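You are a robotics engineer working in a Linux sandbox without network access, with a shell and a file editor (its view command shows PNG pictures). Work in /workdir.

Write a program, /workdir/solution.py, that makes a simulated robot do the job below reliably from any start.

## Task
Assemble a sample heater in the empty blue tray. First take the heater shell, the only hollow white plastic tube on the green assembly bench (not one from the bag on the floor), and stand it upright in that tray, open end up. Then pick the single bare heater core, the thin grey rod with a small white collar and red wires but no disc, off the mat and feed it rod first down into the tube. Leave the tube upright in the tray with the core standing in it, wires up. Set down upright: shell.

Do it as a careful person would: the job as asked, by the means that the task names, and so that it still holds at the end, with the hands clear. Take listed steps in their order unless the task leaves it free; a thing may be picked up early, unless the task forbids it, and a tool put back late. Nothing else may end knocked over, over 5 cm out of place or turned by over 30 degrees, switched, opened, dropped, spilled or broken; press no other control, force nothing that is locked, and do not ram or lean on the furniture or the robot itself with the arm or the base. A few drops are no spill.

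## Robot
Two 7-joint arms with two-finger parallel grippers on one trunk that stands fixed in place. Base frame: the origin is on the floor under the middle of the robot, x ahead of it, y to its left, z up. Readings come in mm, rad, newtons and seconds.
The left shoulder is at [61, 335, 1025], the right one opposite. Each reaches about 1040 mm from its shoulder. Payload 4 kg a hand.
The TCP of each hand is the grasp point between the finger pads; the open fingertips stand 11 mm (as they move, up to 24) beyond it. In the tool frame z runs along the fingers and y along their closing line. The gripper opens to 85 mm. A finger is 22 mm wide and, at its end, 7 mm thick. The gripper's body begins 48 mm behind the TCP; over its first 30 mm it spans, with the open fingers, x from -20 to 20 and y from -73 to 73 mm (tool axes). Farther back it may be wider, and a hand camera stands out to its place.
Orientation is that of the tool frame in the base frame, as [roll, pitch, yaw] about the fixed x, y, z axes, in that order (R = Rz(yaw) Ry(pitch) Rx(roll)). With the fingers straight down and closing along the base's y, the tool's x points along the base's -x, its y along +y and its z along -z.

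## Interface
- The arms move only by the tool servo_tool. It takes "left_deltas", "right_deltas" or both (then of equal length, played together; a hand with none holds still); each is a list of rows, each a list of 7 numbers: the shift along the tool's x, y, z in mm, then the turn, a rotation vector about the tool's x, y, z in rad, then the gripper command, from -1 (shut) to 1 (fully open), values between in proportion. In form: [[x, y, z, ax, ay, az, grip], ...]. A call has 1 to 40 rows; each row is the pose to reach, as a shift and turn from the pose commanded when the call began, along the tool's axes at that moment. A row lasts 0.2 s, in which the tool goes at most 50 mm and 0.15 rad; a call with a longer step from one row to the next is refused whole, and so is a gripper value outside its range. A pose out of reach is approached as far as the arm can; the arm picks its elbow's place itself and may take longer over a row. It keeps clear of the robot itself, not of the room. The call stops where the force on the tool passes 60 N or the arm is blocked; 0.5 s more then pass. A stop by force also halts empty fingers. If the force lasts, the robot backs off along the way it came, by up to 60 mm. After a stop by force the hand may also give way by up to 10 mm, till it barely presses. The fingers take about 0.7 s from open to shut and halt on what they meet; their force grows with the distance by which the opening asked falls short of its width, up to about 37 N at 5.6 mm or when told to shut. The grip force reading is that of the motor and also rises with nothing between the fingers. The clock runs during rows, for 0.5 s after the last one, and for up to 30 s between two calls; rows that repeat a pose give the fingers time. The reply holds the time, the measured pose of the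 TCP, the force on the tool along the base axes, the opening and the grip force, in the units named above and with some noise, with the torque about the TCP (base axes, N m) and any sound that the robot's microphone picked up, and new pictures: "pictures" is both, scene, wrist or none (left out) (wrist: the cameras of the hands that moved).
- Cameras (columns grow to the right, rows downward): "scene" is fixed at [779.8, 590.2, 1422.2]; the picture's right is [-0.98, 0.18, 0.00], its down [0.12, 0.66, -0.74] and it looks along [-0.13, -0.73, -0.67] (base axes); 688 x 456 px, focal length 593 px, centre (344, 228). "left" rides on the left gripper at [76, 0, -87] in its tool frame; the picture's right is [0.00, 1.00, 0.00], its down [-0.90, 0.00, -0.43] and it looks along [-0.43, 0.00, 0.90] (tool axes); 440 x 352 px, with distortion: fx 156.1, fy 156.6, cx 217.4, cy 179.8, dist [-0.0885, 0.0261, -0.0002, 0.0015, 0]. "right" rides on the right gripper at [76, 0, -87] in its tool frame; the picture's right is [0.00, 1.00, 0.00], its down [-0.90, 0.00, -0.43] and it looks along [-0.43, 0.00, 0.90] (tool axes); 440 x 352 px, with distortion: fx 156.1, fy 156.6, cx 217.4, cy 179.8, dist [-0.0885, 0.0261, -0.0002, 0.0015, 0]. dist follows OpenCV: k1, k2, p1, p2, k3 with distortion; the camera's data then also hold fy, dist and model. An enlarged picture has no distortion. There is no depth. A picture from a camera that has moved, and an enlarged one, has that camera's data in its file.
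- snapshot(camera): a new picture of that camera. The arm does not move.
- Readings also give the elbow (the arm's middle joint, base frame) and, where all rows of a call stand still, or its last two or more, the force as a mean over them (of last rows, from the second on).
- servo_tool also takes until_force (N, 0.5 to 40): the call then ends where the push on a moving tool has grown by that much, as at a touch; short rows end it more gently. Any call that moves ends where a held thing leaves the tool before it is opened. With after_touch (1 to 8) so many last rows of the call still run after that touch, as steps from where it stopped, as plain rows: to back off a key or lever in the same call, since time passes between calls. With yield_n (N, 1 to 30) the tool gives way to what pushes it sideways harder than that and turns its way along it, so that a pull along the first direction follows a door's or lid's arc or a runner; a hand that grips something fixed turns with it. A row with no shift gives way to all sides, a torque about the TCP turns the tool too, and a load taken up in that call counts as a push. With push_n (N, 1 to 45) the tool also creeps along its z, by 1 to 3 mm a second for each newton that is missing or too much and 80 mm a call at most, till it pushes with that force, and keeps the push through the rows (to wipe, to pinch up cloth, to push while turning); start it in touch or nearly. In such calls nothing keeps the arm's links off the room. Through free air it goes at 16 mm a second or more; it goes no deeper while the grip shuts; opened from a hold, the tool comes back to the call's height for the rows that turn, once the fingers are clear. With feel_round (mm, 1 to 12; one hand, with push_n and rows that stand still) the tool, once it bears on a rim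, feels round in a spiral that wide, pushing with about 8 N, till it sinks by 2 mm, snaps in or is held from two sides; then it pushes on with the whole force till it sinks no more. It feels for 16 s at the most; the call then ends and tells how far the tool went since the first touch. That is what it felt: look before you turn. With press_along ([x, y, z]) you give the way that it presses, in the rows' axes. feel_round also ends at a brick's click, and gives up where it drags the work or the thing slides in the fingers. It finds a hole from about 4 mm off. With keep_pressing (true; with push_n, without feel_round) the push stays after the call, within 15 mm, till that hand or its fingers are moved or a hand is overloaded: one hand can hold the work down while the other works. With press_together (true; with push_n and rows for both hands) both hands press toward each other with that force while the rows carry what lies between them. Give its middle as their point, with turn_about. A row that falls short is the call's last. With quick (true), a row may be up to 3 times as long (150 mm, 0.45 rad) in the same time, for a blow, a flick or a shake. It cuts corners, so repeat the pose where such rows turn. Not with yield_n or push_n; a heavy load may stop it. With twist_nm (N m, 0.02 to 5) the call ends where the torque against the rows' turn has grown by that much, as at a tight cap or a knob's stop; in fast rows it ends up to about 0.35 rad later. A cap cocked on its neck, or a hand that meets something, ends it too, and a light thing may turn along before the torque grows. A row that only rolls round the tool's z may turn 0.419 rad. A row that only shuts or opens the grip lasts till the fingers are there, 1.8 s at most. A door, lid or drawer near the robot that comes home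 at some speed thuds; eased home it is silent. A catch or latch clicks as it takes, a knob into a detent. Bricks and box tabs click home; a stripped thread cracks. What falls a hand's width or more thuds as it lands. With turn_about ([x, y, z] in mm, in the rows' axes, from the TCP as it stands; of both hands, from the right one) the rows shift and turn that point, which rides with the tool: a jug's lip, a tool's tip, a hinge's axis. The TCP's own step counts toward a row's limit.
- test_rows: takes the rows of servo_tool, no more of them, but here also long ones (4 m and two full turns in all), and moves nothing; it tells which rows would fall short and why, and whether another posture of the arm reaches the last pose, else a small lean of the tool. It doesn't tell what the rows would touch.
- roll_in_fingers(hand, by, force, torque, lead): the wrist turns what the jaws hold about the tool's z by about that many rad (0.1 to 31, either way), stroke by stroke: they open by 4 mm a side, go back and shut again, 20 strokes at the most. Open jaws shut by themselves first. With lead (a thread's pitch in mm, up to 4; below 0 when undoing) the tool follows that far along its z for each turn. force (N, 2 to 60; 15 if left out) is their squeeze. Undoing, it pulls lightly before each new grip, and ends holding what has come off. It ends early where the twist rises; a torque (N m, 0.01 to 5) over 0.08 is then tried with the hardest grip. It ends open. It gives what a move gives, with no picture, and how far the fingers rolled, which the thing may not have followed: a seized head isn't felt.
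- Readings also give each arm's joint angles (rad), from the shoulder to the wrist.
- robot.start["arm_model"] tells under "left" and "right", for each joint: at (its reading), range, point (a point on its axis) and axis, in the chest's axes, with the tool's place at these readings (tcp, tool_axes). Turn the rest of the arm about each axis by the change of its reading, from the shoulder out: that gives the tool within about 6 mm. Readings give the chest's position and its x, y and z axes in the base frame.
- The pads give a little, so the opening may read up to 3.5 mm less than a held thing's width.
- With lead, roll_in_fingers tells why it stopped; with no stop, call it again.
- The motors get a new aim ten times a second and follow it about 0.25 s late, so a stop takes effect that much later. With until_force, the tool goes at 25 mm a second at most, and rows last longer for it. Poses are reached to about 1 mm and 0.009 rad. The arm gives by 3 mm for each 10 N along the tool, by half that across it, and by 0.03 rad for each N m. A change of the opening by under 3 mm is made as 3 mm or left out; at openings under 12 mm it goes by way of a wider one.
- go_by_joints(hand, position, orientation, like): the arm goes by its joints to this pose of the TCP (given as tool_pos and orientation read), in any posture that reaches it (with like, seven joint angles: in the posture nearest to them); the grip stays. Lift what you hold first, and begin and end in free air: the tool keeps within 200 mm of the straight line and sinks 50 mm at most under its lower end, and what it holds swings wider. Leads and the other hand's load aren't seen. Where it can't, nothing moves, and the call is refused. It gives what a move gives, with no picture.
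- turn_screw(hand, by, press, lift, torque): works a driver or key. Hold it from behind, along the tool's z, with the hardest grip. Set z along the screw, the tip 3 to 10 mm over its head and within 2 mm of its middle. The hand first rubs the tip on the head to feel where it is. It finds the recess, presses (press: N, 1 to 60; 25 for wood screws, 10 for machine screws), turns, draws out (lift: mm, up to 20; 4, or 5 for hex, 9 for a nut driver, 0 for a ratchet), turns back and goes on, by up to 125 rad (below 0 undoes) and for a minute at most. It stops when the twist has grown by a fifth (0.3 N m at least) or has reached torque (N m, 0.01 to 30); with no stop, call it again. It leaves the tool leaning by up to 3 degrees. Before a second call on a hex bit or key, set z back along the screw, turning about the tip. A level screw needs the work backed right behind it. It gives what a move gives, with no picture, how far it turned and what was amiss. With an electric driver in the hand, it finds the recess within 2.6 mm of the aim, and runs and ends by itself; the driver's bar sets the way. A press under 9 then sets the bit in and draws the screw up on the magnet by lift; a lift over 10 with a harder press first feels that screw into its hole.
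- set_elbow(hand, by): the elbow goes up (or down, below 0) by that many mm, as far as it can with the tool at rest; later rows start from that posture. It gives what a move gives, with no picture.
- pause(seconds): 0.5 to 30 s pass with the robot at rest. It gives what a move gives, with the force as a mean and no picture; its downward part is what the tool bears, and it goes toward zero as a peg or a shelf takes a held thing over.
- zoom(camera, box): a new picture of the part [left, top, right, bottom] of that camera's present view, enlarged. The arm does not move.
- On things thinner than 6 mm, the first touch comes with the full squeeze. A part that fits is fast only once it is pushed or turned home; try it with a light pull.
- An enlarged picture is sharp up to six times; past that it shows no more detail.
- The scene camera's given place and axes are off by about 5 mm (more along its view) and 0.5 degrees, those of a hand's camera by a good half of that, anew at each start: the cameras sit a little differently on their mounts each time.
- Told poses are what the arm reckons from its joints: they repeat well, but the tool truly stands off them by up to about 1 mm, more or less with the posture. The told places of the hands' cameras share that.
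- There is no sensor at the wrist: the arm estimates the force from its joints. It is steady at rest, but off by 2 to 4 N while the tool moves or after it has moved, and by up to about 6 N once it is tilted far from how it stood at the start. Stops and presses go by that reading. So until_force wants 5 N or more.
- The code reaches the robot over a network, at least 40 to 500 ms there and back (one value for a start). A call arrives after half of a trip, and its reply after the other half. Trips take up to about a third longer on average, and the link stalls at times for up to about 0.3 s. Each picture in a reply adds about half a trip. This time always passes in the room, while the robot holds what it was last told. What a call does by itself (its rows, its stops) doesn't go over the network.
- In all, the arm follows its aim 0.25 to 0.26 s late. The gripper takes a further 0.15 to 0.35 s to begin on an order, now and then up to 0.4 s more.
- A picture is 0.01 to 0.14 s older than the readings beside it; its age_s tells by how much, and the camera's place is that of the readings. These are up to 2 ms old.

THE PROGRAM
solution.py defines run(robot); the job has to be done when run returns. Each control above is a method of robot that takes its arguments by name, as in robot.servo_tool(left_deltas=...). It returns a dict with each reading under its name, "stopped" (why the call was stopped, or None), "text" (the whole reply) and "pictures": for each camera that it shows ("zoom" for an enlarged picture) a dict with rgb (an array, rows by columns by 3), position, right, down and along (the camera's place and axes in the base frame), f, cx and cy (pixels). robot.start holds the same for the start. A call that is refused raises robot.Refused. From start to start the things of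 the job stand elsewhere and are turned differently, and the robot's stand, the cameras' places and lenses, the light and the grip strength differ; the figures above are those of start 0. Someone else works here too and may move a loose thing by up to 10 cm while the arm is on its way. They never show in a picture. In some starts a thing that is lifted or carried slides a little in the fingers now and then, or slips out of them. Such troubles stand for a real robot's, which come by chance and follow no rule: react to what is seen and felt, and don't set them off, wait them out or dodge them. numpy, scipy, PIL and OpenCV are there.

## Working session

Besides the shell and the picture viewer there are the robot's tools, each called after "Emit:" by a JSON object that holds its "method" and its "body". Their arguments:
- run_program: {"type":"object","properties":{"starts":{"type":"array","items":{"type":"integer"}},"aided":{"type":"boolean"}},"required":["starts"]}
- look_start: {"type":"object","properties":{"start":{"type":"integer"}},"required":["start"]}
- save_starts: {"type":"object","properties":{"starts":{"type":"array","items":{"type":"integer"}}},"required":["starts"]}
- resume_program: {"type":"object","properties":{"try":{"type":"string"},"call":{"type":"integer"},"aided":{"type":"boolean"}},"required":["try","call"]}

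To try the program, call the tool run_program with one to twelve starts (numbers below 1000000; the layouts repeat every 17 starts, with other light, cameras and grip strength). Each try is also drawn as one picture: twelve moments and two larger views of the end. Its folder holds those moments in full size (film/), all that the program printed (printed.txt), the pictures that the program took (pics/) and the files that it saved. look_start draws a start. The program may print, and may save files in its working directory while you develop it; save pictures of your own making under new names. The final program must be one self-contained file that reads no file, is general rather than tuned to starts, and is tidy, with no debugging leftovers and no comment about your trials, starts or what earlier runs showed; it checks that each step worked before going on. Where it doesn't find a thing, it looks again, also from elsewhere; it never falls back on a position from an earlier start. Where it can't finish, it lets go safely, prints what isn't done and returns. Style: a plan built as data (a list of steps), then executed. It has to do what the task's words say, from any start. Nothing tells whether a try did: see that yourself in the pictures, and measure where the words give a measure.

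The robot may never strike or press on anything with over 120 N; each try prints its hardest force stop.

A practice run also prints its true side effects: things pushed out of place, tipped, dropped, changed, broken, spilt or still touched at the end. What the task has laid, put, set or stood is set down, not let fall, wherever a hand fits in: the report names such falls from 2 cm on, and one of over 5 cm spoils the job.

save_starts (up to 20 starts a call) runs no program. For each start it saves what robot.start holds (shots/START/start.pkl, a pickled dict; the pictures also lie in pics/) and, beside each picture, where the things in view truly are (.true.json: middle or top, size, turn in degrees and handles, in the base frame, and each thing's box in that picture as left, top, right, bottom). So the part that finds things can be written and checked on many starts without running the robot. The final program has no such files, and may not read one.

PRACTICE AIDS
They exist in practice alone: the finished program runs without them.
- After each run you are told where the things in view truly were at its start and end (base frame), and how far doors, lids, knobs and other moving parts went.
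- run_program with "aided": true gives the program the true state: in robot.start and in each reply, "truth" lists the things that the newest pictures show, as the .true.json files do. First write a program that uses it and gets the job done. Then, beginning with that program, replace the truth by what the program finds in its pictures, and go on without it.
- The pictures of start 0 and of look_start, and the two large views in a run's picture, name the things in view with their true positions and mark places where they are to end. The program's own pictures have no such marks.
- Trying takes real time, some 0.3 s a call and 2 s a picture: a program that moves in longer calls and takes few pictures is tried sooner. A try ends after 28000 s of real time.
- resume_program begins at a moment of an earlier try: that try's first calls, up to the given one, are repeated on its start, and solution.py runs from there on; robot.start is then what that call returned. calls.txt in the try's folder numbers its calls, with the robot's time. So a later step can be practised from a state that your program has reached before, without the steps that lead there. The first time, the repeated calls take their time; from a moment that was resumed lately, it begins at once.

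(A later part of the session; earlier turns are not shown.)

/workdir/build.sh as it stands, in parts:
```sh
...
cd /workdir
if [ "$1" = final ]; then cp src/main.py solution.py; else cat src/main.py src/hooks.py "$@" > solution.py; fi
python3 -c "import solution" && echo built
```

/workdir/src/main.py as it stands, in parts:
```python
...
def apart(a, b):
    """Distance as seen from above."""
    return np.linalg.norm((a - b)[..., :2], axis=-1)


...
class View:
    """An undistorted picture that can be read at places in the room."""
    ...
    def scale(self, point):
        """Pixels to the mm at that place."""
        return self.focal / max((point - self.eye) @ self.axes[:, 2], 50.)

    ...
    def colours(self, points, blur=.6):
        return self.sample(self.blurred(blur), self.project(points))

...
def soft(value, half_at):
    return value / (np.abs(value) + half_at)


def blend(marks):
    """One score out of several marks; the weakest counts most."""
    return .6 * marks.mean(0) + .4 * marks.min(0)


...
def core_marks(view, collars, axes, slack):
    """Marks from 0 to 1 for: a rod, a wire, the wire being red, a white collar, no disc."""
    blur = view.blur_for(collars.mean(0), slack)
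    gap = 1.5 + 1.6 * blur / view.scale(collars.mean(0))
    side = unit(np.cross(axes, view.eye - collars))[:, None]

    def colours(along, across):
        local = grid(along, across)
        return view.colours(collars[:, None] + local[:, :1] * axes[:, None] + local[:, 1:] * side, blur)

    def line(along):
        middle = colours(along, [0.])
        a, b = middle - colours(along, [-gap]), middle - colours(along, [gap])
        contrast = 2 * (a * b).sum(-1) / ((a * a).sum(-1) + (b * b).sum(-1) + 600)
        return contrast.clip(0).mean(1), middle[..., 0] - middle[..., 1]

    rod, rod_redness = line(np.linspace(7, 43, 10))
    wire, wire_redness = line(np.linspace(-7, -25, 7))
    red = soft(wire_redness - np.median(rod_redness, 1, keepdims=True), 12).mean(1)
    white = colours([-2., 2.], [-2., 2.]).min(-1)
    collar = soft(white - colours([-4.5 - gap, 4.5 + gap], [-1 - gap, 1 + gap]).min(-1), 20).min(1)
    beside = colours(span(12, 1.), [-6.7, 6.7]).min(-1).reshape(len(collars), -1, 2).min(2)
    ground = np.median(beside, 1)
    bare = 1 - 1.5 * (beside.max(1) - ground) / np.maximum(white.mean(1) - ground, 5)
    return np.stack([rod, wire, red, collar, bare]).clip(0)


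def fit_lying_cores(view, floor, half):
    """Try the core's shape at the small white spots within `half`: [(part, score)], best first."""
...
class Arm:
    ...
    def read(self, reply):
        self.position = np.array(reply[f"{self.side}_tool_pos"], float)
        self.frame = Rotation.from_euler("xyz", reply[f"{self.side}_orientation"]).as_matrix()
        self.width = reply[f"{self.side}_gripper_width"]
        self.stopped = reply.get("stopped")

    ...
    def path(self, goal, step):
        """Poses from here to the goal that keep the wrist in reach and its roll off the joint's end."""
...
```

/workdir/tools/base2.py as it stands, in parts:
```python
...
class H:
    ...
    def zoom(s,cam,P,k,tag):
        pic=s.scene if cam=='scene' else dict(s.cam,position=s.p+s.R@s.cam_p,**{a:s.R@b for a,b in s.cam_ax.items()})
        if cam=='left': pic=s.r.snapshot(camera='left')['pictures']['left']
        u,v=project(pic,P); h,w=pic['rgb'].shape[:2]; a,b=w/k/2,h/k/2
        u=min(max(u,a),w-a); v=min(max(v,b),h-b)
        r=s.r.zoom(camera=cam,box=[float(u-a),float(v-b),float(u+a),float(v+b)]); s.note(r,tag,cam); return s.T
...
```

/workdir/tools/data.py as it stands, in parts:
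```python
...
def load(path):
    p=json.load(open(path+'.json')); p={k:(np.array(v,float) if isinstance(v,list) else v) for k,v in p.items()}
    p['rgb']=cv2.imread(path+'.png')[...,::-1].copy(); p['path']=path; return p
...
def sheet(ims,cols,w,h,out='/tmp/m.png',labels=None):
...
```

```bash
cd /workdir; f(){ grep -v "openness\|fit_lying_shell\|zoom" runs/011_start$1/log.txt | cut -c1-$2; }; echo 202; f 202 200 | head -14; f 202 170 | sed -n '/PICK THE CORE/,/let_go/p' | head -50; echo 211;  f 211 170 | sed -n '/FIND THE BARE CORE/,/let_go/p' | head -24
```

```text
202
   0.0 #0 > BRING BOTH HANDS TO WHERE THEY SEE THE BENCH ()
   6.2 #1   go_by left 0 [539.8, 360.3, 1000.2] F [-0.9, 5.0, 0.9] w 85.2 q [-1.37  1.1  -1.65  1.87  0.66  0.74  0.61]  
   6.2 #1 REFUSED go_by_joints it found no way there; nothing moved
   9.1 #2   servo right 29 [532.3, -294.9, 984.5] F [0.0, -0.6, 0.3] w 85.2 q [-0.42  1.18 -1.78  1.32  1.21  2.05  3.06]  ['right hand out of reach, approached as far as the arm can: row 9 (row 9: jo
  10.0 #3   servo right 21 [531.8, -294.7, 984.5] F [0.0, -0.1, 0.2] w 85.2 q [-0.42  1.17 -1.78  1.33  1.21  2.05  3.06]  ['right hand out of reach, approached as far as the arm can: row 1 (row 1: jo
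  10.9 #4   servo right 21 [531.1, -293.4, 983.4] F [0.1, 0.1, 0.2] w 85.2 q [-0.42  1.17 -1.78  1.33  1.21  2.04  3.06]  ['right hand out of reach, approached as far as the arm can: row 1 (row 1: joi
  10.9 #4 > let_go ()
  11.9 #5   servo right 6 [530.1, -291.9, 989.5] F [-0.3, -0.9, 0.3] w 85.2 q [-0.42  1.16 -1.78  1.32  1.2   2.05  3.06]  ['right hand out of reach, approached as far as the arm can: row 1 (row 1: jo
  11.9 #5 > BRING BOTH HANDS TO WHERE THEY SEE THE BENCH ()
  12.8 #6   go_by left 0 [539.8, 360.3, 1000.1] F [-0.8, 6.1, 1.6] w 85.2 q [-1.37  1.1  -1.65  1.87  0.66  0.74  0.61]  
  24.2 #7   go_by right 0 [570.0, -150.6, 949.7] F [2.2, -1.8, 1.1] w 85.2 q [ 0.77  0.35  0.43  2.09  0.34  0.05 -0.58]  
  25.8 #8   servo right 1 [570.2, -150.1, 950.2] F [1.7, -0.7, 0.7] w 50.4 q [ 0.77  0.35  0.43  2.09  0.34  0.05 -0.58]  
  25.8 #9     fit_pads (view [ 570.2 -150.1  950.2] arr(3, 3) 50.40) -> ([-0.87 -0.86 -9.65] 0.72) cpu 0.2
  25.8 #9 > FIND THE EMPTY BLUE TRAY ()
  68.7 #40 > PICK THE CORE UP ( core)
  68.7 #40 > take ( core)
  68.7 #40     choose_grasp ( core P([691.9 -30.1 753. ] [-1.   -0.02  0.  ])) -> (pose([678.3 -30.4 773.1] 1 55) 26.00 False) cpu 0.1
  73.1 #41   servo right 7 [629.2, -31.1, 860.0] F [1.1, -0.7, 0.7] w 26.0 q [ 1.32  0.98  0.91  1.94 -0.05 -0.23 -0.9 ]  
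  74.3 #42   servo right 2 [629.4, -31.5, 827.5] F [2.9, -2.2, 1.6] w 26.0 q [ 1.31  1.05  0.88  1.94 -0.09 -0.29 -0.91]  
  74.3 #43     fit_lying_cores (view [691.85 -30.11 750.  ] 25) -> ((P([731.4 -14.  753. ] [1.   0.03 0.  ]) 0.65) (P([649.2 -15.1 753. ] [1.   0.01 0.  ]) 0.64) (P([654.
  74.3 #43     choose_grasp ( core P([731.4 -14.  753. ] [1.   0.03 0.  ])) -> (pose([717.8 -14.4 776.1] 2 55) 26.00 True) cpu 0.1
  77.0 #44   servo right 2 [628.3, -30.7, 859.1] F [2.3, -1.5, 2.8] w 26.0 q [ 1.32  0.98  0.91  1.94 -0.07 -0.24 -0.88]  
  78.2 #45   servo right 2 [669.6, -15.7, 860.1] F [1.8, -0.8, 1.1] w 26.0 q [ 1.24  1.    0.87  1.8  -0.05 -0.15 -0.87]  
  79.3 #46   servo right 2 [668.7, -16.4, 831.0] F [1.0, -0.7, 2.1] w 26.0 q [ 1.23  1.06  0.85  1.81 -0.07 -0.22 -0.88]  
  79.3 #47     fit_lying_cores (view [731.39 -14.   753.  ] 25) -> ((P([750.3 -16.8 756. ] [-1.   -0.02  0.  ]) 0.73) (P([687.8 -17.  756. ] [ 1.   -0.01  0.  ]) 0.49) (P
  79.3 #47     choose_grasp ( core P([750.3 -16.8 756. ] [-1.   -0.02  0.  ])) -> (pose([737.6 -11.7 776.1] -22 55) 36.00 False) cpu 0.1
  81.4 #48   servo right 2 [668.0, -16.4, 859.1] F [2.4, -0.7, 1.5] w 36.0 q [ 1.24  1.    0.87  1.81 -0.06 -0.18 -0.85]  
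  82.9 #49   servo right 4 [691.9, 6.3, 860.9] F [1.9, -1.3, 1.0] w 36.0 q [ 1.33  1.26  1.12  1.34 -0.23  0.53 -1.16]  
  84.1 #50   servo right 2 [693.0, 6.6, 830.1] F [1.9, -2.3, 1.1] w 36.0 q [ 1.32  1.31  1.11  1.34 -0.24  0.5  -1.19]  
  84.1 #51     fit_lying_cores (view [750.26 -16.76 753.  ] 25) -> ((P([781.  -22.6 756. ] [-1.   -0.02  0.  ]) 0.66) (P([708.4 -23.3 756. ] [1. 0. 0.]) 0.33) (P([755.3  
  84.1 #51     choose_grasp ( core P([781.  -22.6 756. ] [-1.   -0.02  0.  ])) -> (pose([767.5 -22.9 773.1] 1 55) 26.00 False) cpu 0.1
  86.3 #52   servo right 2 [692.1, 6.7, 860.7] F [2.4, -0.7, 1.4] w 26.0 q [ 1.33  1.26  1.13  1.34 -0.22  0.52 -1.16]  
  88.0 #53   servo right 4 [717.9, -24.1, 859.9] F [3.0, -1.0, 0.8] w 26.0 q [ 1.11  1.02  0.81  1.67 -0.05 -0.12 -0.81]  
  89.1 #54   servo right 2 [719.0, -23.7, 827.0] F [2.3, -1.8, 1.5] w 26.0 q [ 1.1   1.09  0.8   1.67 -0.07 -0.17 -0.83]  
  89.1 #55     fit_lying_cores (view [781.05 -22.57 750.  ] 25) -> ((P([805.7 -14.  753. ] [-1.   -0.01  0.  ]) 0.40) (P([741.4  13.8 753. ] [0.79 0.61 0.  ]) 0.36) (P([7
  89.1 #56     fit_lying_cores (view [781.05 -22.57 750.  ] 130) -> ((P([717.2 -15.1 753. ] [1. 0. 0.]) 0.61) (P([730.9 -14.7 753. ] [ 1. -0.  0.]) 0.56) (P([766.3 -14.8 
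  89.1 #57     fit_lying_cores (view [717.2  -15.06 753.  ] 10) -> ((P([716.4 -14.7 756. ] [ 1. -0.  0.]) 0.66) (P([739.  -14.7 756. ] [ 1. -0.  0.]) 0.49) (P([703.1 -14.
  89.1 #57     choose_grasp ( core P([716.4 -14.7 756. ] [ 1. -0.  0.])) -> (pose([702.8 -14.7 776.1] -0 55) 26.00 True) cpu 0.1
  92.8 #58   servo right 2 [718.3, -24.1, 860.2] F [1.5, -1.6, 0.2] w 26.0 q [ 1.1   1.01  0.8   1.67 -0.05 -0.12 -0.8 ]  
  94.2 #59   servo right 3 [653.6, -14.3, 859.9] F [1.4, -1.2, 0.7] w 26.0 q [ 1.29  1.    0.89  1.83 -0.14 -0.15 -0.83]  
  95.2 #60   servo right 1 [654.1, -15.1, 830.9] F [3.3, -1.5, 0.4] w 26.0 q [ 1.29  1.08  0.88  1.83 -0.17 -0.19 -0.84]  
  95.2 #61     fit_lying_cores (view [716.37 -14.67 753.  ] 25) -> ((P([739.8 -17.3 756. ] [-1.   -0.02  0.  ]) 0.70) (P([753.3 -17.2 756. ] [1.   0.03 0.  ]) 0.63) (P([7
  95.2 #61 > let_go ()
 104.2 #74 > PICK THE CORE UP ( core)
 104.2 #74 > take ( core)
 104.2 #74     choose_grasp ( core P([ 670.7 -146.   753. ] [-0.  1.  0.])) -> (pose([ 670.7 -159.6  773.1] 90 55) 26.00 True) cpu 0.1
 115.6 #75   servo right 12 [670.9, -208.5, 860.2] F [0.6, 2.2, 1.6] w 26.0 q [-0.65  1.62 -1.66  1.1   0.76  1.25  1.26]  
 116.8 #76   servo right 2 [670.9, -209.5, 826.8] F [0.6, 2.4, 1.2] w 26.0 q [-0.65  1.67 -1.66  1.08  0.8   1.25  1.29]  
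 116.8 #77     fit_lying_cores (view [ 670.65 -146.02  750.  ] 25) -> ((P([ 669.5 -144.2  753. ] [-0.01  1.    0.  ]) 0.91) (P([ 701.1 -158.7  753. ] [-0.74  0.67  0.  ])
 116.8 #77     choose_grasp ( core P([ 669.5 -144.2  753. ] [-0.01  1.    0.  ])) -> (pose([ 669.6 -157.8  773.1] 90 55) 26.00 True) cpu 0.1
 118.9 #78   servo right 3 [669.6, -157.9, 798.5] F [-0.1, 0.6, 0.8] w 26.0 q [-0.59  1.71 -1.62  1.12  0.81  1.14  1.27]  
 118.9 #79     fit_lying_cores (view [ 669.48 -144.2   750.  ] 8) -> ((P([ 669.4 -143.5  753. ] [-0.01  1.    0.  ]) 0.91) (P([ 667.9 -123.9  753. ] [-0.07  1.    0.  ]) 
 118.9 #79     still_there ( core) -> True cpu 0.3
 121.7 #80   servo right 7 [669.8, -157.9, 773.4] F [-0.2, 1.7, 2.2] w 26.0 q [-0.58  1.74 -1.6   1.11  0.82  1.12  1.3 ]  
 123.3 #81   servo right 1 [669.8, -157.9, 773.2] F [-0.2, 1.7, 2.0] w 5.6 q [-0.58  1.74 -1.6   1.11  0.82  1.12  1.3 ]  
 125.2 #82   servo right 6 [669.1, -157.4, 873.1] F [-0.2, 0.9, 1.6] w 5.6 q [-0.58  1.59 -1.66  1.13  0.76  1.19  1.18]  
 125.2 #82 > FEED THE CORE INTO THE SHELL ()
 125.2 #82 > aim_core ()
 130.4 #83   servo right 22 [651.6, 74.4, 892.2] F [0.8, -1.2, 0.7] w 5.6 q [ 0.08  1.18 -1.33  1.42  1.7   1.1   2.01]  
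 130.4 #84     fit_standing_shell (view [668.05  83.13 753.  ] 25) -> (P([668.9  84.4 778. ] [-0. -0. -1.]) 0.91) cpu 0.0
 133.4 #85   servo left 8 [594.1, 236.4, 862.5] F [-1.3, 6.5, -1.0] w 85.2 q [-1.01  1.38 -1.36  1.85  0.84  0.45  0.72]  
 134.4 #86   servo right 1 [650.9, 75.4, 881.3] F [1.0, 0.5, 0.8] w 5.6 q [ 0.07  1.2  -1.32  1.43  1.72  1.08  1.99]  
 134.4 #87     fit_standing_shell (view [668.92  84.36 753.  ] 20) -> (P([669.3  78.  778. ] [-0. -0. -1.]) 0.72) cpu 0.0
 134.4 #87     fit_upright_core (view P([669.   84.4 867.6] [-0.    0.01 -1.  ]) [-0.9  -0.44  0.  ]) -> (P([670.3  85.  868.9] [ 0.02  0.02 -1.  ]) 0.78) cpu 0.3
211
  44.1 #25 > FIND THE BARE CORE ( core)
  47.0 #26   servo right 9 [569.9, -149.6, 949.9] F [1.4, 1.6, 0.7] w 50.0 q [ 0.8   0.35  0.47  2.1   0.24  0.04 -0.49]  
  47.0 #27     fit_lying_cores (view [820. -90. 753.] 300.00) -> ((P([ 988.2 -366.1  756. ] [-0.33  0.95  0.  ]) 0.66) (P([1114.8 -366.1  756. ] [-0.29  0.96  0.  ]) 0.65
  47.0 #28     fit_lying_cores (view [ 988.16 -366.07  750.  ] 10) -> ((P([ 991.9 -369.8  753. ] [-0.24  0.97  0.  ]) 0.56) (P([1001.3 -392.7  753. ] [ 0.43 -0.9   0.  ])
  47.0 #29     fit_lying_cores (view [1114.85 -366.05  750.  ] 10) -> ((P([1117.5 -367.6  753. ] [-0.21  0.98  0.  ]) 0.55) (P([1114.1 -357.   753. ] [-0.31  0.95  0.  ])
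  47.0 #30     fit_lying_cores (view [ 949.68 -375.05  750.  ] 10) -> ((P([ 952.7 -377.3  753. ] [-0.17  0.99  0.  ]) 0.58) (P([ 958.7 -395.1  753. ] [ 0.36 -0.93  0.  ])
  47.0 #31     fit_lying_cores (view [1075.18 -369.72  750.  ] 10) -> ((P([1076.7 -367.1  753. ] [-0.12  0.99  0.  ]) 0.55) (P([1077.4 -370.3  753. ] [-0.12  0.99  0.  ])
  47.0 #32     fit_upright_core (view P([753.3   3.5 800. ] [-0. -0. -1.]) [ 0.64 -0.76  0.  ]) -> (P([748.3   9.4 793.4] [-0.2   0.23 -0.95]) 0.29) cpu 0.1
  53.1 #33   servo right 8 [605.6, 25.0, 900.7] F [0.6, 0.1, 0.0] w 50.0 q [ 1.4   0.9   0.93  1.64 -0.06  0.36 -0.98]  
  53.1 #34     fit_lying_cores (view [754.   3. 753.] 160) -> ((P([ 778.3 -112.1  756. ] [-1.   -0.03  0.  ]) 0.73) (P([ 787.4 -112.1  756. ] [-1.   -0.03  0.  ]) 0.72) (
  53.1 #35     fit_lying_cores (view [ 778.28 -112.12  750.  ] 10) -> ((P([ 794.1 -113.   753. ] [-1.   -0.03  0.  ]) 0.75) (P([ 775.3 -131.4  753. ] [-0.45  0.89  0.  ])
  53.1 #35 > PICK THE CORE UP ( core)
  53.1 #35 > take ( core)
  53.1 #35 > let_go ()
  61.0 #45 > FIND THE BARE CORE ( core)
  61.0 #46     fit_lying_cores (view [820. -90. 753.] 300.00) -> ((P([ 987. -366.  756.] [-0.33  0.95  0.  ]) 0.65) (P([1032.5 -363.8  756. ] [-0.23  0.97  0.  ]) 0.65) (
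  61.0 #47     fit_lying_cores (view [ 987.04 -365.99  750.  ] 10) -> ((P([ 992.8 -374.3  753. ] [-0.24  0.97  0.  ]) 0.57) (P([1000.4 -391.7  753. ] [ 0.43 -0.9   0.  ])
  61.0 #48     fit_lying_cores (view [1032.49 -363.76  750.  ] 10) -> ((P([1037.  -368.9  753. ] [-0.14  0.99  0.  ]) 0.54) (P([1038.2 -373.3  753. ] [ 0.25 -0.97  0.  ])
  61.0 #49     fit_lying_cores (view [1070.75 -361.34  750.  ] 10) -> ((P([1076.4 -368.7  753. ] [-0.12  0.99  0.  ]) 0.55) (P([1044.2 -390.3  753. ] [ 0.39 -0.92  0.  ])
  61.0 #50     fit_lying_cores (view [ 948.79 -374.5   750.  ] 10) -> ((P([ 951.8 -376.7  753. ] [-0.17  0.99  0.  ]) 0.57) (P([ 951.1 -373.6  753. ] [-0.16  0.99  0.  ])
  61.0 #51     fit_upright_core (view P([752.1   4.3 800. ] [-0. -0. -1.]) [ 0.65 -0.76  0.  ]) -> (P([747.9   9.2 793.3] [-0.19  0.22 -0.96]) 0.33) cpu 0.1
  71.5 #52   servo right 6 [651.5, -68.3, 900.0] F [0.4, 1.2, 0.7] w 50.0 q [ 1.23  0.89  0.9   1.65  0.03  0.36 -1.07]  
  71.5 #53     fit_lying_cores (view [ 794.07 -113.02  750.  ] 160) -> ((P([ 720.6 -196.8  753. ] [-0.01  1.    0.  ]) 0.83) (P([ 792.5 -101.4  753. ] [-1.   -0.02  0.  ]
  71.5 #54     fit_lying_cores (view [ 720.59 -196.83  750.  ] 10) -> ((P([ 720.9 -196.4  753. ] [-0.  1.  0.]) 0.90) (P([ 721.5 -170.9  753. ] [-0.02  1.    0.  ]) 0.31)
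```

```bash
cd /workdir; f(){ grep -v "openness\|fit_lying_shell\|zoom" runs/011_start$1/log.txt | cut -c1-$2; }; echo 212; f 212 170 | sed -n '/FIND THE BARE CORE/,/FEED/p' | head -50; echo 207; f 207 170 | sed -n '/FEED/,/release/p'
```

```text
212
  46.8 #25 > FIND THE BARE CORE ( core)
  50.0 #26   servo right 10 [569.5, -149.4, 950.6] F [0.0, 1.1, 0.4] w 49.6 q [ 0.79  0.35  0.46  2.1   0.2   0.04 -0.44]  
  50.0 #27     fit_lying_cores (view [820. -90. 750.] 300.00) -> ((P([ 988.2 -367.5  753. ] [-0.31  0.95  0.  ]) 0.61) (P([ 948.9 -372.7  753. ] [-0.24  0.97  0.  ]) 0.60
  50.0 #28     fit_lying_cores (view [ 988.21 -367.47  750.  ] 10) -> ((P([ 989.7 -373.2  753. ] [-0.23  0.97  0.  ]) 0.55) (P([ 985.1 -351.7  753. ] [-0.2   0.98  0.  ])
  50.0 #29     fit_lying_cores (view [ 948.94 -372.68  750.  ] 10) -> ((P([ 947.1 -367.9  753. ] [-0.23  0.97  0.  ]) 0.54) (P([ 950.  -379.3  753. ] [-0.16  0.99  0.  ])
  50.0 #30     fit_lying_cores (view [1073.36 -363.64  750.  ] 10) -> ((P([1073.4 -369.4  753. ] [-0.1   0.99  0.  ]) 0.49) (P([1074.1 -372.3  753. ] [-0.12  0.99  0.  ])
  50.0 #31     fit_lying_cores (view [1033.6  -365.06  750.  ] 10) -> ((P([1032.9 -363.   753. ] [-0.22  0.98  0.  ]) 0.53) (P([1035.1 -372.7  753. ] [-0.13  0.99  0.  ])
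  50.0 #32     fit_upright_core (view P([726.5  86.5 800. ] [-0. -0. -1.]) [ 0.84 -0.55  0.  ]) -> (P([731.6  83.1 793.6] [ 0.26 -0.17 -0.95]) 0.20) cpu 0.1
  58.1 #33   servo right 10 [574.5, 93.9, 901.0] F [-1.6, 1.5, 0.6] w 49.6 q [ 1.48  0.92  0.91  1.57 -0.05  0.4  -0.98]  
  58.1 #34     fit_lying_cores (view [723.  90. 753.] 160) -> ((P([693.7 189.5 756. ] [ 0.92 -0.39  0.  ]) 0.60) (P([748.1 -42.8 756. ] [-0.92  0.39  0.  ]) 0.58) (P([841
  58.1 #35     fit_lying_cores (view [693.74 189.51 753.  ] 10) -> ((P([705.2 184.6 756. ] [ 0.92 -0.4   0.  ]) 0.57) (P([703.5 185.4 756. ] [ 0.92 -0.4   0.  ]) 0.55) (P
  58.1 #36     fit_lying_cores (view [748.09 -42.76 750.  ] 10) -> ((P([753.  -45.2 753. ] [-0.92  0.39  0.  ]) 0.62) (P([761.8 -49.1 753. ] [-0.92  0.39  0.  ]) 0.58) (P
  58.1 #37     fit_lying_cores (view [840.98 125.43 753.  ] 10) -> ((P([814.9 136.8 756. ] [-0.91  0.41  0.  ]) 0.58) (P([868.  150.4 756. ] [-0.91  0.41  0.  ]) 0.52) (P
  58.1 #38     fit_lying_cores (view [703.3  185.24 753.  ] 10) -> ((P([681.2 195.  756. ] [ 0.92 -0.4   0.  ]) 0.62) (P([702.3 185.9 756. ] [ 0.92 -0.4   0.  ]) 0.57) (P
  58.1 #39     fit_upright_core (view P([726.5  86.5 800. ] [-0. -0. -1.]) [-0.05 -1.    0.  ]) -> (P([726.1  78.6 793.3] [-0.01 -0.27 -0.96]) 0.27) cpu 0.1
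  65.8 #40   servo right 11 [663.3, -46.9, 898.5] F [-0.7, 0.8, 1.5] w 49.6 q [-0.45  1.25 -1.37  1.52  1.02  0.62  0.29]  
  65.8 #41     fit_lying_cores (view [723.  90. 753.] 160) -> ((P([681.5 194.3 756. ] [ 0.91 -0.4   0.  ]) 0.56) (P([849.2 122.9 756. ] [-0.92  0.39  0.  ]) 0.55) (P([842
  65.8 #42     fit_lying_cores (view [681.48 194.25 753.  ] 10) -> ((P([680.6 194.9 756. ] [ 0.92 -0.4   0.  ]) 0.53) (P([696.6 188.  756. ] [ 0.91 -0.42  0.  ]) 0.51) (P
  65.8 #43     fit_lying_cores (view [849.23 122.94 753.  ] 10) -> ((P([826.1 132.6 756. ] [-0.93  0.36  0.  ]) 0.52) (P([851.1 122.3 756. ] [-0.93  0.38  0.  ]) 0.47) (P
  65.8 #44     fit_lying_cores (view [842.04 125.65 753.  ] 10) -> ((P([837.6 128.2 756. ] [-0.93  0.36  0.  ]) 0.51) (P([813.3 138.2 756. ] [-0.94  0.35  0.  ]) 0.48) (P
  65.8 #45     fit_lying_cores (view [686.56 191.83 753.  ] 10) -> ((P([678.7 195.5 756. ] [ 0.92 -0.4   0.  ]) 0.54) (P([696.6 187.9 756. ] [ 0.91 -0.42  0.  ]) 0.52) (P
  65.8 #46     fit_upright_core (view P([726.5  86.5 800. ] [-0. -0. -1.]) [ 0.9  -0.43  0.  ]) -> (P([718.5  90.3 793.4] [-0.28  0.13 -0.95]) 0.29) cpu 0.1
  73.2 #47   servo right 12 [582.7, -268.6, 899.9] F [0.5, 1.4, -2.6] w 49.6 q [ 0.22  0.45  0.16  2.3   0.23 -0.41 -0.22]  
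  73.2 #48     fit_lying_cores (view [ 730. -250.  750.] 160) -> ((P([ 718.4 -197.9  753. ] [-0.01  1.    0.  ]) 0.79) (P([599.1 -81.6 753. ] [0.03 1.   0.  ]) 0.60) (P([
  73.2 #49     fit_lying_cores (view [ 718.41 -197.92  750.  ] 10) -> ((P([ 718.8 -197.4  753. ] [-0.01  1.    0.  ]) 0.87) (P([ 719.2 -178.1  753. ] [-0.03  1.    0.  ])
  73.2 #49 > PICK THE CORE UP ( core)
  73.2 #49 > take ( core)
  73.2 #49     choose_grasp ( core P([ 718.8 -197.4  753. ] [-0.01  1.    0.  ])) -> (pose([ 718.9 -211.   773.1] 90 55) 26.00 True) cpu 0.1
  79.5 #50   servo right 13 [718.9, -261.8, 860.5] F [-0.3, 2.4, -0.2] w 25.6 q [-0.55  1.61 -1.7   0.71  0.75  1.49  1.44]  
  80.6 #51   servo right 2 [719.6, -260.3, 827.4] F [1.3, 1.5, 1.7] w 25.6 q [-0.55  1.67 -1.71  0.7   0.79  1.47  1.47]  
  80.6 #52     fit_lying_cores (view [ 718.78 -197.43  750.  ] 25) -> ((P([ 720.  -196.5  753. ] [-0.  1.  0.]) 0.90) (P([ 719.9 -179.7  753. ] [-0.  1.  0.]) 0.38) (P([ 
  80.6 #52     choose_grasp ( core P([ 720.  -196.5  753. ] [-0.  1.  0.])) -> (pose([ 720.1 -210.1  773.1] 90 55) 26.00 True) cpu 0.1
  82.8 #53   servo right 3 [720.3, -209.9, 797.6] F [-0.9, 2.6, 0.6] w 25.6 q [-0.52  1.7  -1.67  0.8   0.8   1.33  1.43]  
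  82.8 #54     fit_lying_cores (view [ 720.03 -196.47  750.  ] 8) -> ((P([ 720.  -196.5  753. ] [-0.  1.  0.]) 0.88) (P([ 718.9 -176.2  753. ] [-0.03  1.    0.  ]) 0.31) 
  82.8 #54     still_there ( core) -> True cpu 0.2
  85.4 #55   servo right 7 [719.8, -210.5, 773.2] F [-2.5, 0.6, -0.4] w 25.6 q [-0.51  1.75 -1.69  0.78  0.82  1.33  1.45]  
  86.8 #56   servo right 1 [720.6, -210.8, 773.3] F [-1.1, 1.7, 0.3] w 6.0 q [-0.51  1.75 -1.69  0.77  0.82  1.33  1.46]  
  88.7 #57   servo right 6 [719.4, -210.0, 873.4] F [0.0, 2.8, -1.5] w 5.5 q [-0.52  1.61 -1.73  0.8   0.78  1.4   1.34]  
  88.7 #57 > FEED THE CORE INTO THE SHELL ()
207
  71.0 #39 > FEED THE CORE INTO THE SHELL ()
  71.0 #39 > aim_core ()
  76.1 #40   servo right 22 [696.4, 81.2, 892.7] F [-0.3, -0.6, -1.3] w 5.6 q [ 0.11  1.25 -1.37  1.24  1.71  1.12  2.13]  
  76.1 #41     fit_standing_shell (view [714.58  89.98 753.  ] 25) -> (P([716.8  89.7 778. ] [-0. -0. -1.]) 0.92) cpu 0.1
  79.0 #42   servo left 8 [645.8, 243.3, 863.0] F [1.0, -1.1, 2.8] w 85.0 q [-0.94  1.46 -1.44  1.64  0.81  0.63  0.83]  
  79.9 #43   servo right 1 [698.0, 81.4, 883.3] F [-2.0, -0.3, 0.1] w 5.6 q [ 0.11  1.26 -1.35  1.24  1.72  1.11  2.12]  
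  79.9 #44     fit_standing_shell (view [716.77  89.73 753.  ] 20) -> (P([717.5  86.6 778. ] [-0. -0. -1.]) 0.71) cpu 0.1
  79.9 #44     fit_upright_core (view P([716.5  89.9 868.9] [ 0.  0. -1.]) [-0.91 -0.42  0.  ]) -> (P([720.3  91.7 868.8] [ 0.01  0.01 -1.  ]) 0.85) cpu 0.4
  79.9 #44     measure_core ( P([716.8  89.7 778. ] [-0. -0. -1.])) -> 4.72 cpu 0.4
  81.7 #45   servo right 1 [694.5, 79.0, 882.9] F [0.5, 0.7, -0.5] w 5.6 q [ 0.11  1.25 -1.36  1.24  1.69  1.12  2.14]  
  81.7 #46     fit_standing_shell (view [716.77  89.73 753.  ] 20) -> (P([717.5  86.5 778. ] [-0. -0. -1.]) 0.73) cpu 0.1
  81.7 #46     fit_upright_core (view P([716.6  89.2 868.1] [-0.  0. -1.]) [-0.91 -0.42  0.  ]) -> (P([716.6  89.2 868. ] [-0.  0. -1.]) 0.83) cpu 0.4
  81.7 #46     measure_core ( P([716.8  89.7 778. ] [-0. -0. -1.])) -> 0.55 cpu 0.5
  84.9 #47   servo right 8 [694.1, 80.5, 825.8] F [-2.4, -1.8, -0.1] w 5.6 q [ 0.11  1.33 -1.3   1.28  1.78  1.06  2.06]  
  84.9 #47 > release ()
```

```bash
cd /workdir; cat > tools/logs.py <<'E'
import sys,re,glob,os; sys.path.insert(0,'/workdir/tools'); sys.path.insert(0,'/workdir/src')
from data import *
def zooms(run):
    """[(file, log line no, call no, following log lines)]"""
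    files=[f[:-5] for f in sorted(glob.glob(run+'/pics/*zoom.json'),key=lambda f:int(os.path.basename(f).split('_')[0]))]
    L=open(run+'/log.txt').read().split('\n'); idx=[i for i,l in enumerate(L) if re.search(r'#\d+ +zoom ',l)]
    out=[]
    for f,i,j in zip(files,idx,idx[1:]+[len(L)]): out.append(dict(file=f,call=int(re.search(r'#(\d+)',L[i])[1]),line=L[i],after=L[i+1:j]))
    return out
if __name__=='__main__':
    ims=[];lab=[]
    for a in sys.argv[4:]:
        run,calls=a.split(':'); Z=zooms('runs/'+run)
        for z in Z:
            if calls=='all' or str(z['call']) in calls.split(','): ims.append(cv2.resize(load(z['file'])['rgb'],None,fx=2,fy=2,interpolation=cv2.INTER_CUBIC)); lab.append(run[-8:]+' #%d'%z['call'])
    sheet(ims,*map(int,sys.argv[1:4]),labels=lab)
E
python3 tools/logs.py 3 660 528 011_start211:27,28,35 011_start212:27 011_start202:43,47
```

```text
(no output)
```

View /tmp/m.png

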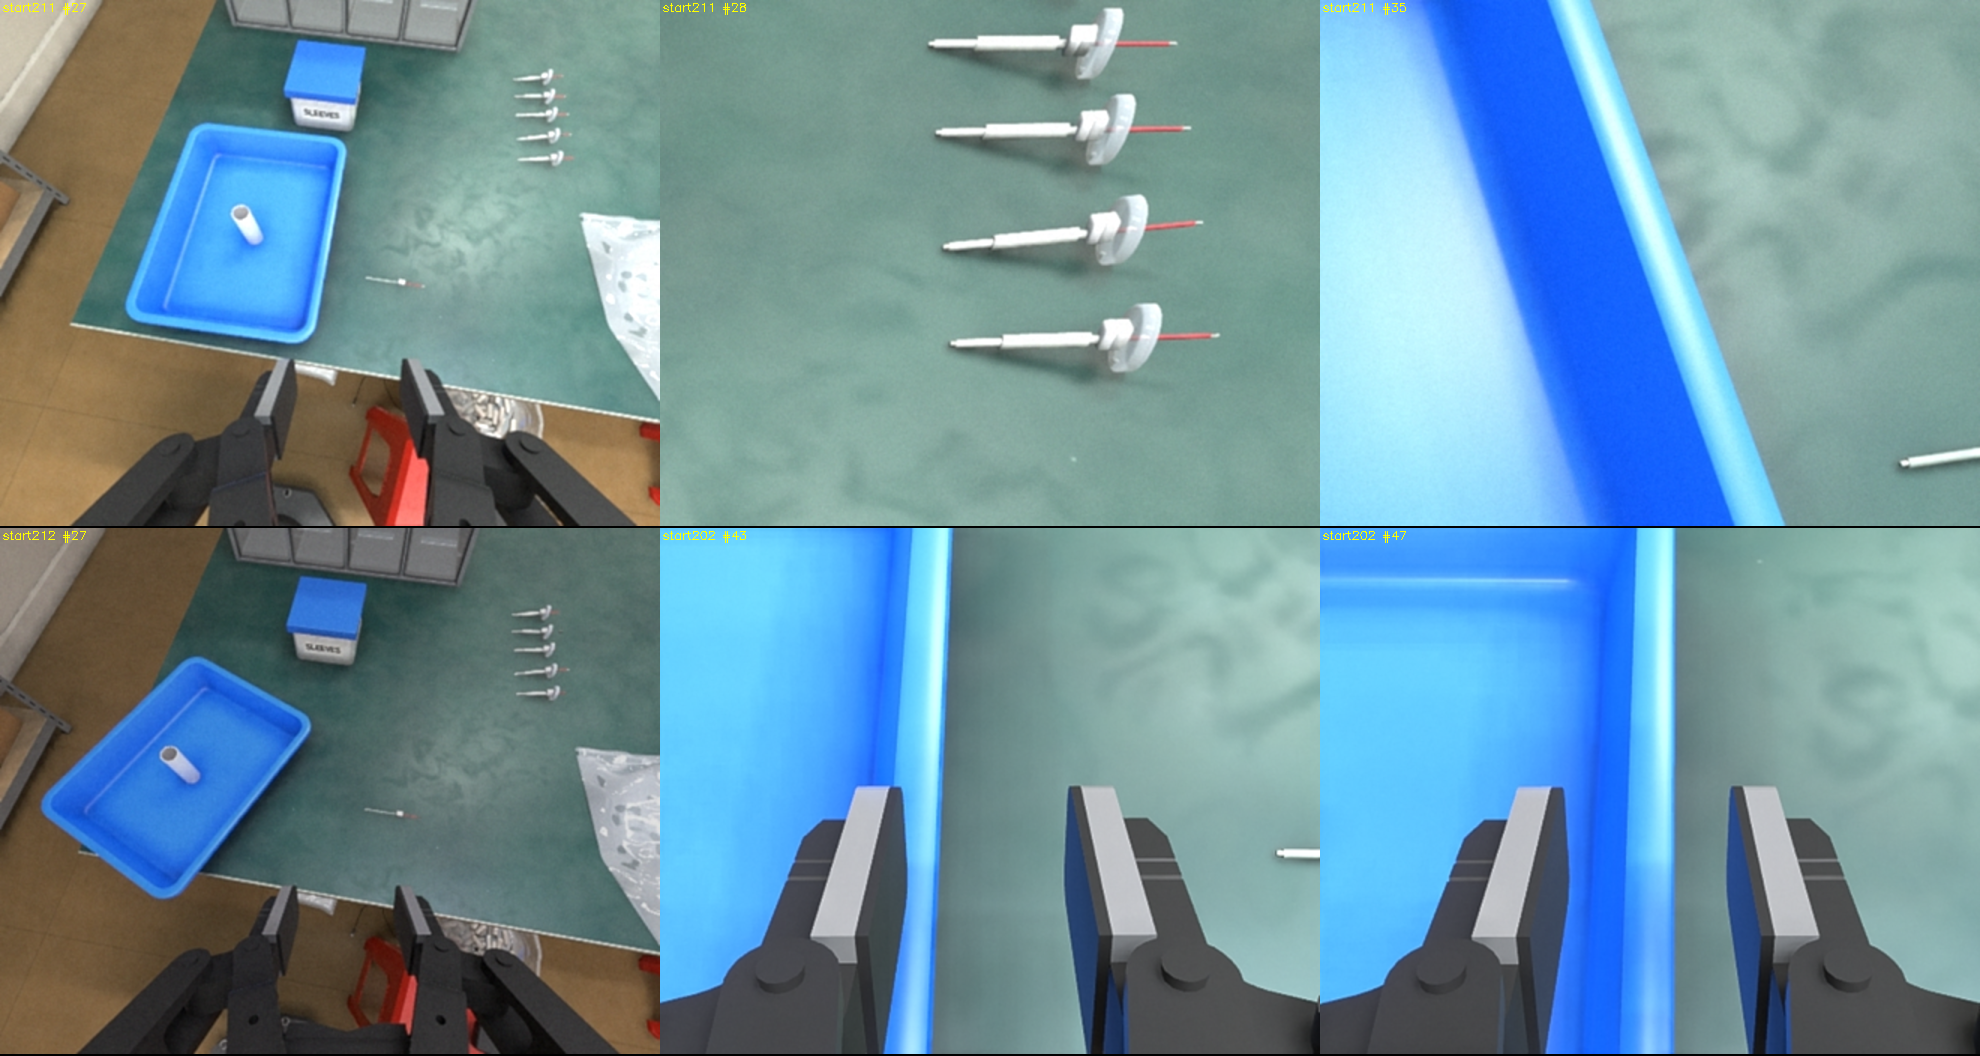

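```bash
cd /workdir; python3 - <<'E'
s=open('src/main.py').read()
s=s.replace("""    red = soft(wire_redness - np.median(rod_redness, 1, keepdims=True), 12).mean(1)
    white = colours([-2., 2.], [-2., 2.]).min(-1)
    collar = soft(white - colours([-4.5 - gap, 4.5 + gap], [-1 - gap, 1 + gap]).min(-1), 20).min(1)
""","""    red = soft(wire_redness - np.median(rod_redness, 1, keepdims=True).clip(-20 * slack), 10).mean(1)
    white = colours([-2., 2.], [-2., 2.]).min(-1)
    collar = soft(white - colours([-8., 8.], [-2.6, 2.6]).min(-1), 15).min(1)
""")
s=s.replace("return .6 * marks.mean(0) + .4 * marks.min(0)","return .5 * marks.mean(0) + .5 * marks.min(0)")
open('src/main.py','w').write(s)
E
cat > tools/t8.py <<'E'
import sys; sys.path.insert(0,'/workdir/tools'); sys.path.insert(0,'/workdir/src')
from logs import *; import main as M
np.set_printoptions(precision=2,suppress=True,linewidth=200)
rows=[]
for run in sorted(glob.glob('runs/01[01]_*')):
    Z=zooms(run); truth=None
    num=lambda t:np.array([float(x) for x in t.split()])
    for z in Z:
        if any('still_there ( core) -> True' in l for l in z['after']): truth=num(re.search(r'P\(\[(.*?)\]',z['after'][0])[1])
    for z in Z:
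        m=re.search(r'fit_lying_cores \(view \[(.*?)\] ([\d.]+)\)',z['after'][0]) if z['after'] else None
        if not m or float(m[2])>200: continue
        v=M.View(load(z['file']),0); fl=num(m[1]); F=M.fit_lying_cores(v,fl,float(m[2]))
        for p,sc in F:
            d=M.apart(p.point,truth); kind='true' if d<9 and p.axis[1]>.98 else 'near' if d<50 else 'decoy' if p.point[0]>870 and p.point[1]<-250 else 'false'
            rows.append((kind,sc,run[-3:],z['call'],m[2],v.scale(fl),M.core_marks(v,p.point[None],p.axis[None],.5)[:,0]))
for k in ('true','near','decoy','false'):
    R=sorted([r for r in rows if r[0]==k],key=lambda r:r[1]*(1 if k=='true' else -1)); print(k,len(R))
    for r in R[:6]: print('  %.2f'%r[1],*r[2:5],'%.1f'%r[5],r[6])
E
python3 tools/t8.py
```

```text
true 41
  0.79 212 48 160 0.8 [0.95 0.76 0.75 0.76 0.9 ]
  0.82 211 53 160 0.8 [0.97 0.8  0.77 0.84 0.93]
  0.85 207 31 10 2.7 [0.95 0.81 0.88 0.83 0.92]
  0.87 209 28 10 2.7 [0.96 0.85 0.89 0.85 0.9 ]
  0.88 212 49 10 3.0 [0.95 0.9  0.88 0.86 0.95]
  0.89 212 54 8 3.3 [0.9  0.91 0.89 0.87 0.94]
near 114
  0.53 211 53 160 0.8 [0.73 0.53 0.45 0.48 0.84]
  0.38 212 52 25 2.4 [0.5  0.89 0.44 0.23 0.56]
  0.36 210 28 10 2.7 [0.59 0.59 0.59 0.18 0.76]
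  0.36 204 31 25 2.4 [0.54 0.69 0.52 0.26 0.25]
  0.35 212 49 10 3.0 [0.48 0.54 0.26 0.24 0.75]
  0.35 206 33 8 3.3 [0.2  0.2  0.55 0.77 0.81]
decoy 72
  0.57 202 36 10 2.1 [0.66 0.53 0.51 0.65 0.88]
  0.56 211 47 10 2.1 [0.69 0.51 0.49 0.63 0.87]
  0.55 202 35 10 1.9 [0.65 0.54 0.48 0.58 0.87]
  0.55 211 28 10 2.0 [0.69 0.52 0.47 0.63 0.91]
  0.55 211 30 10 2.1 [0.66 0.51 0.49 0.58 0.83]
  0.54 212 31 10 2.0 [0.57 0.52 0.54 0.57 0.64]
false 97
  0.59 212 48 160 0.8 [0.58 0.73 0.53 0.55 0.92]
  0.59 211 34 160 0.8 [0.93 0.88 0.48 0.47 0.8 ]
  0.59 211 34 160 0.8 [0.92 0.87 0.46 0.47 0.9 ]
  0.59 211 34 160 0.8 [0.91 0.73 0.47 0.52 0.9 ]
  0.58 212 48 160 0.8 [0.66 0.66 0.52 0.53 0.93]
  0.55 212 48 160 0.8 [0.69 0.68 0.47 0.47 0.84]
```

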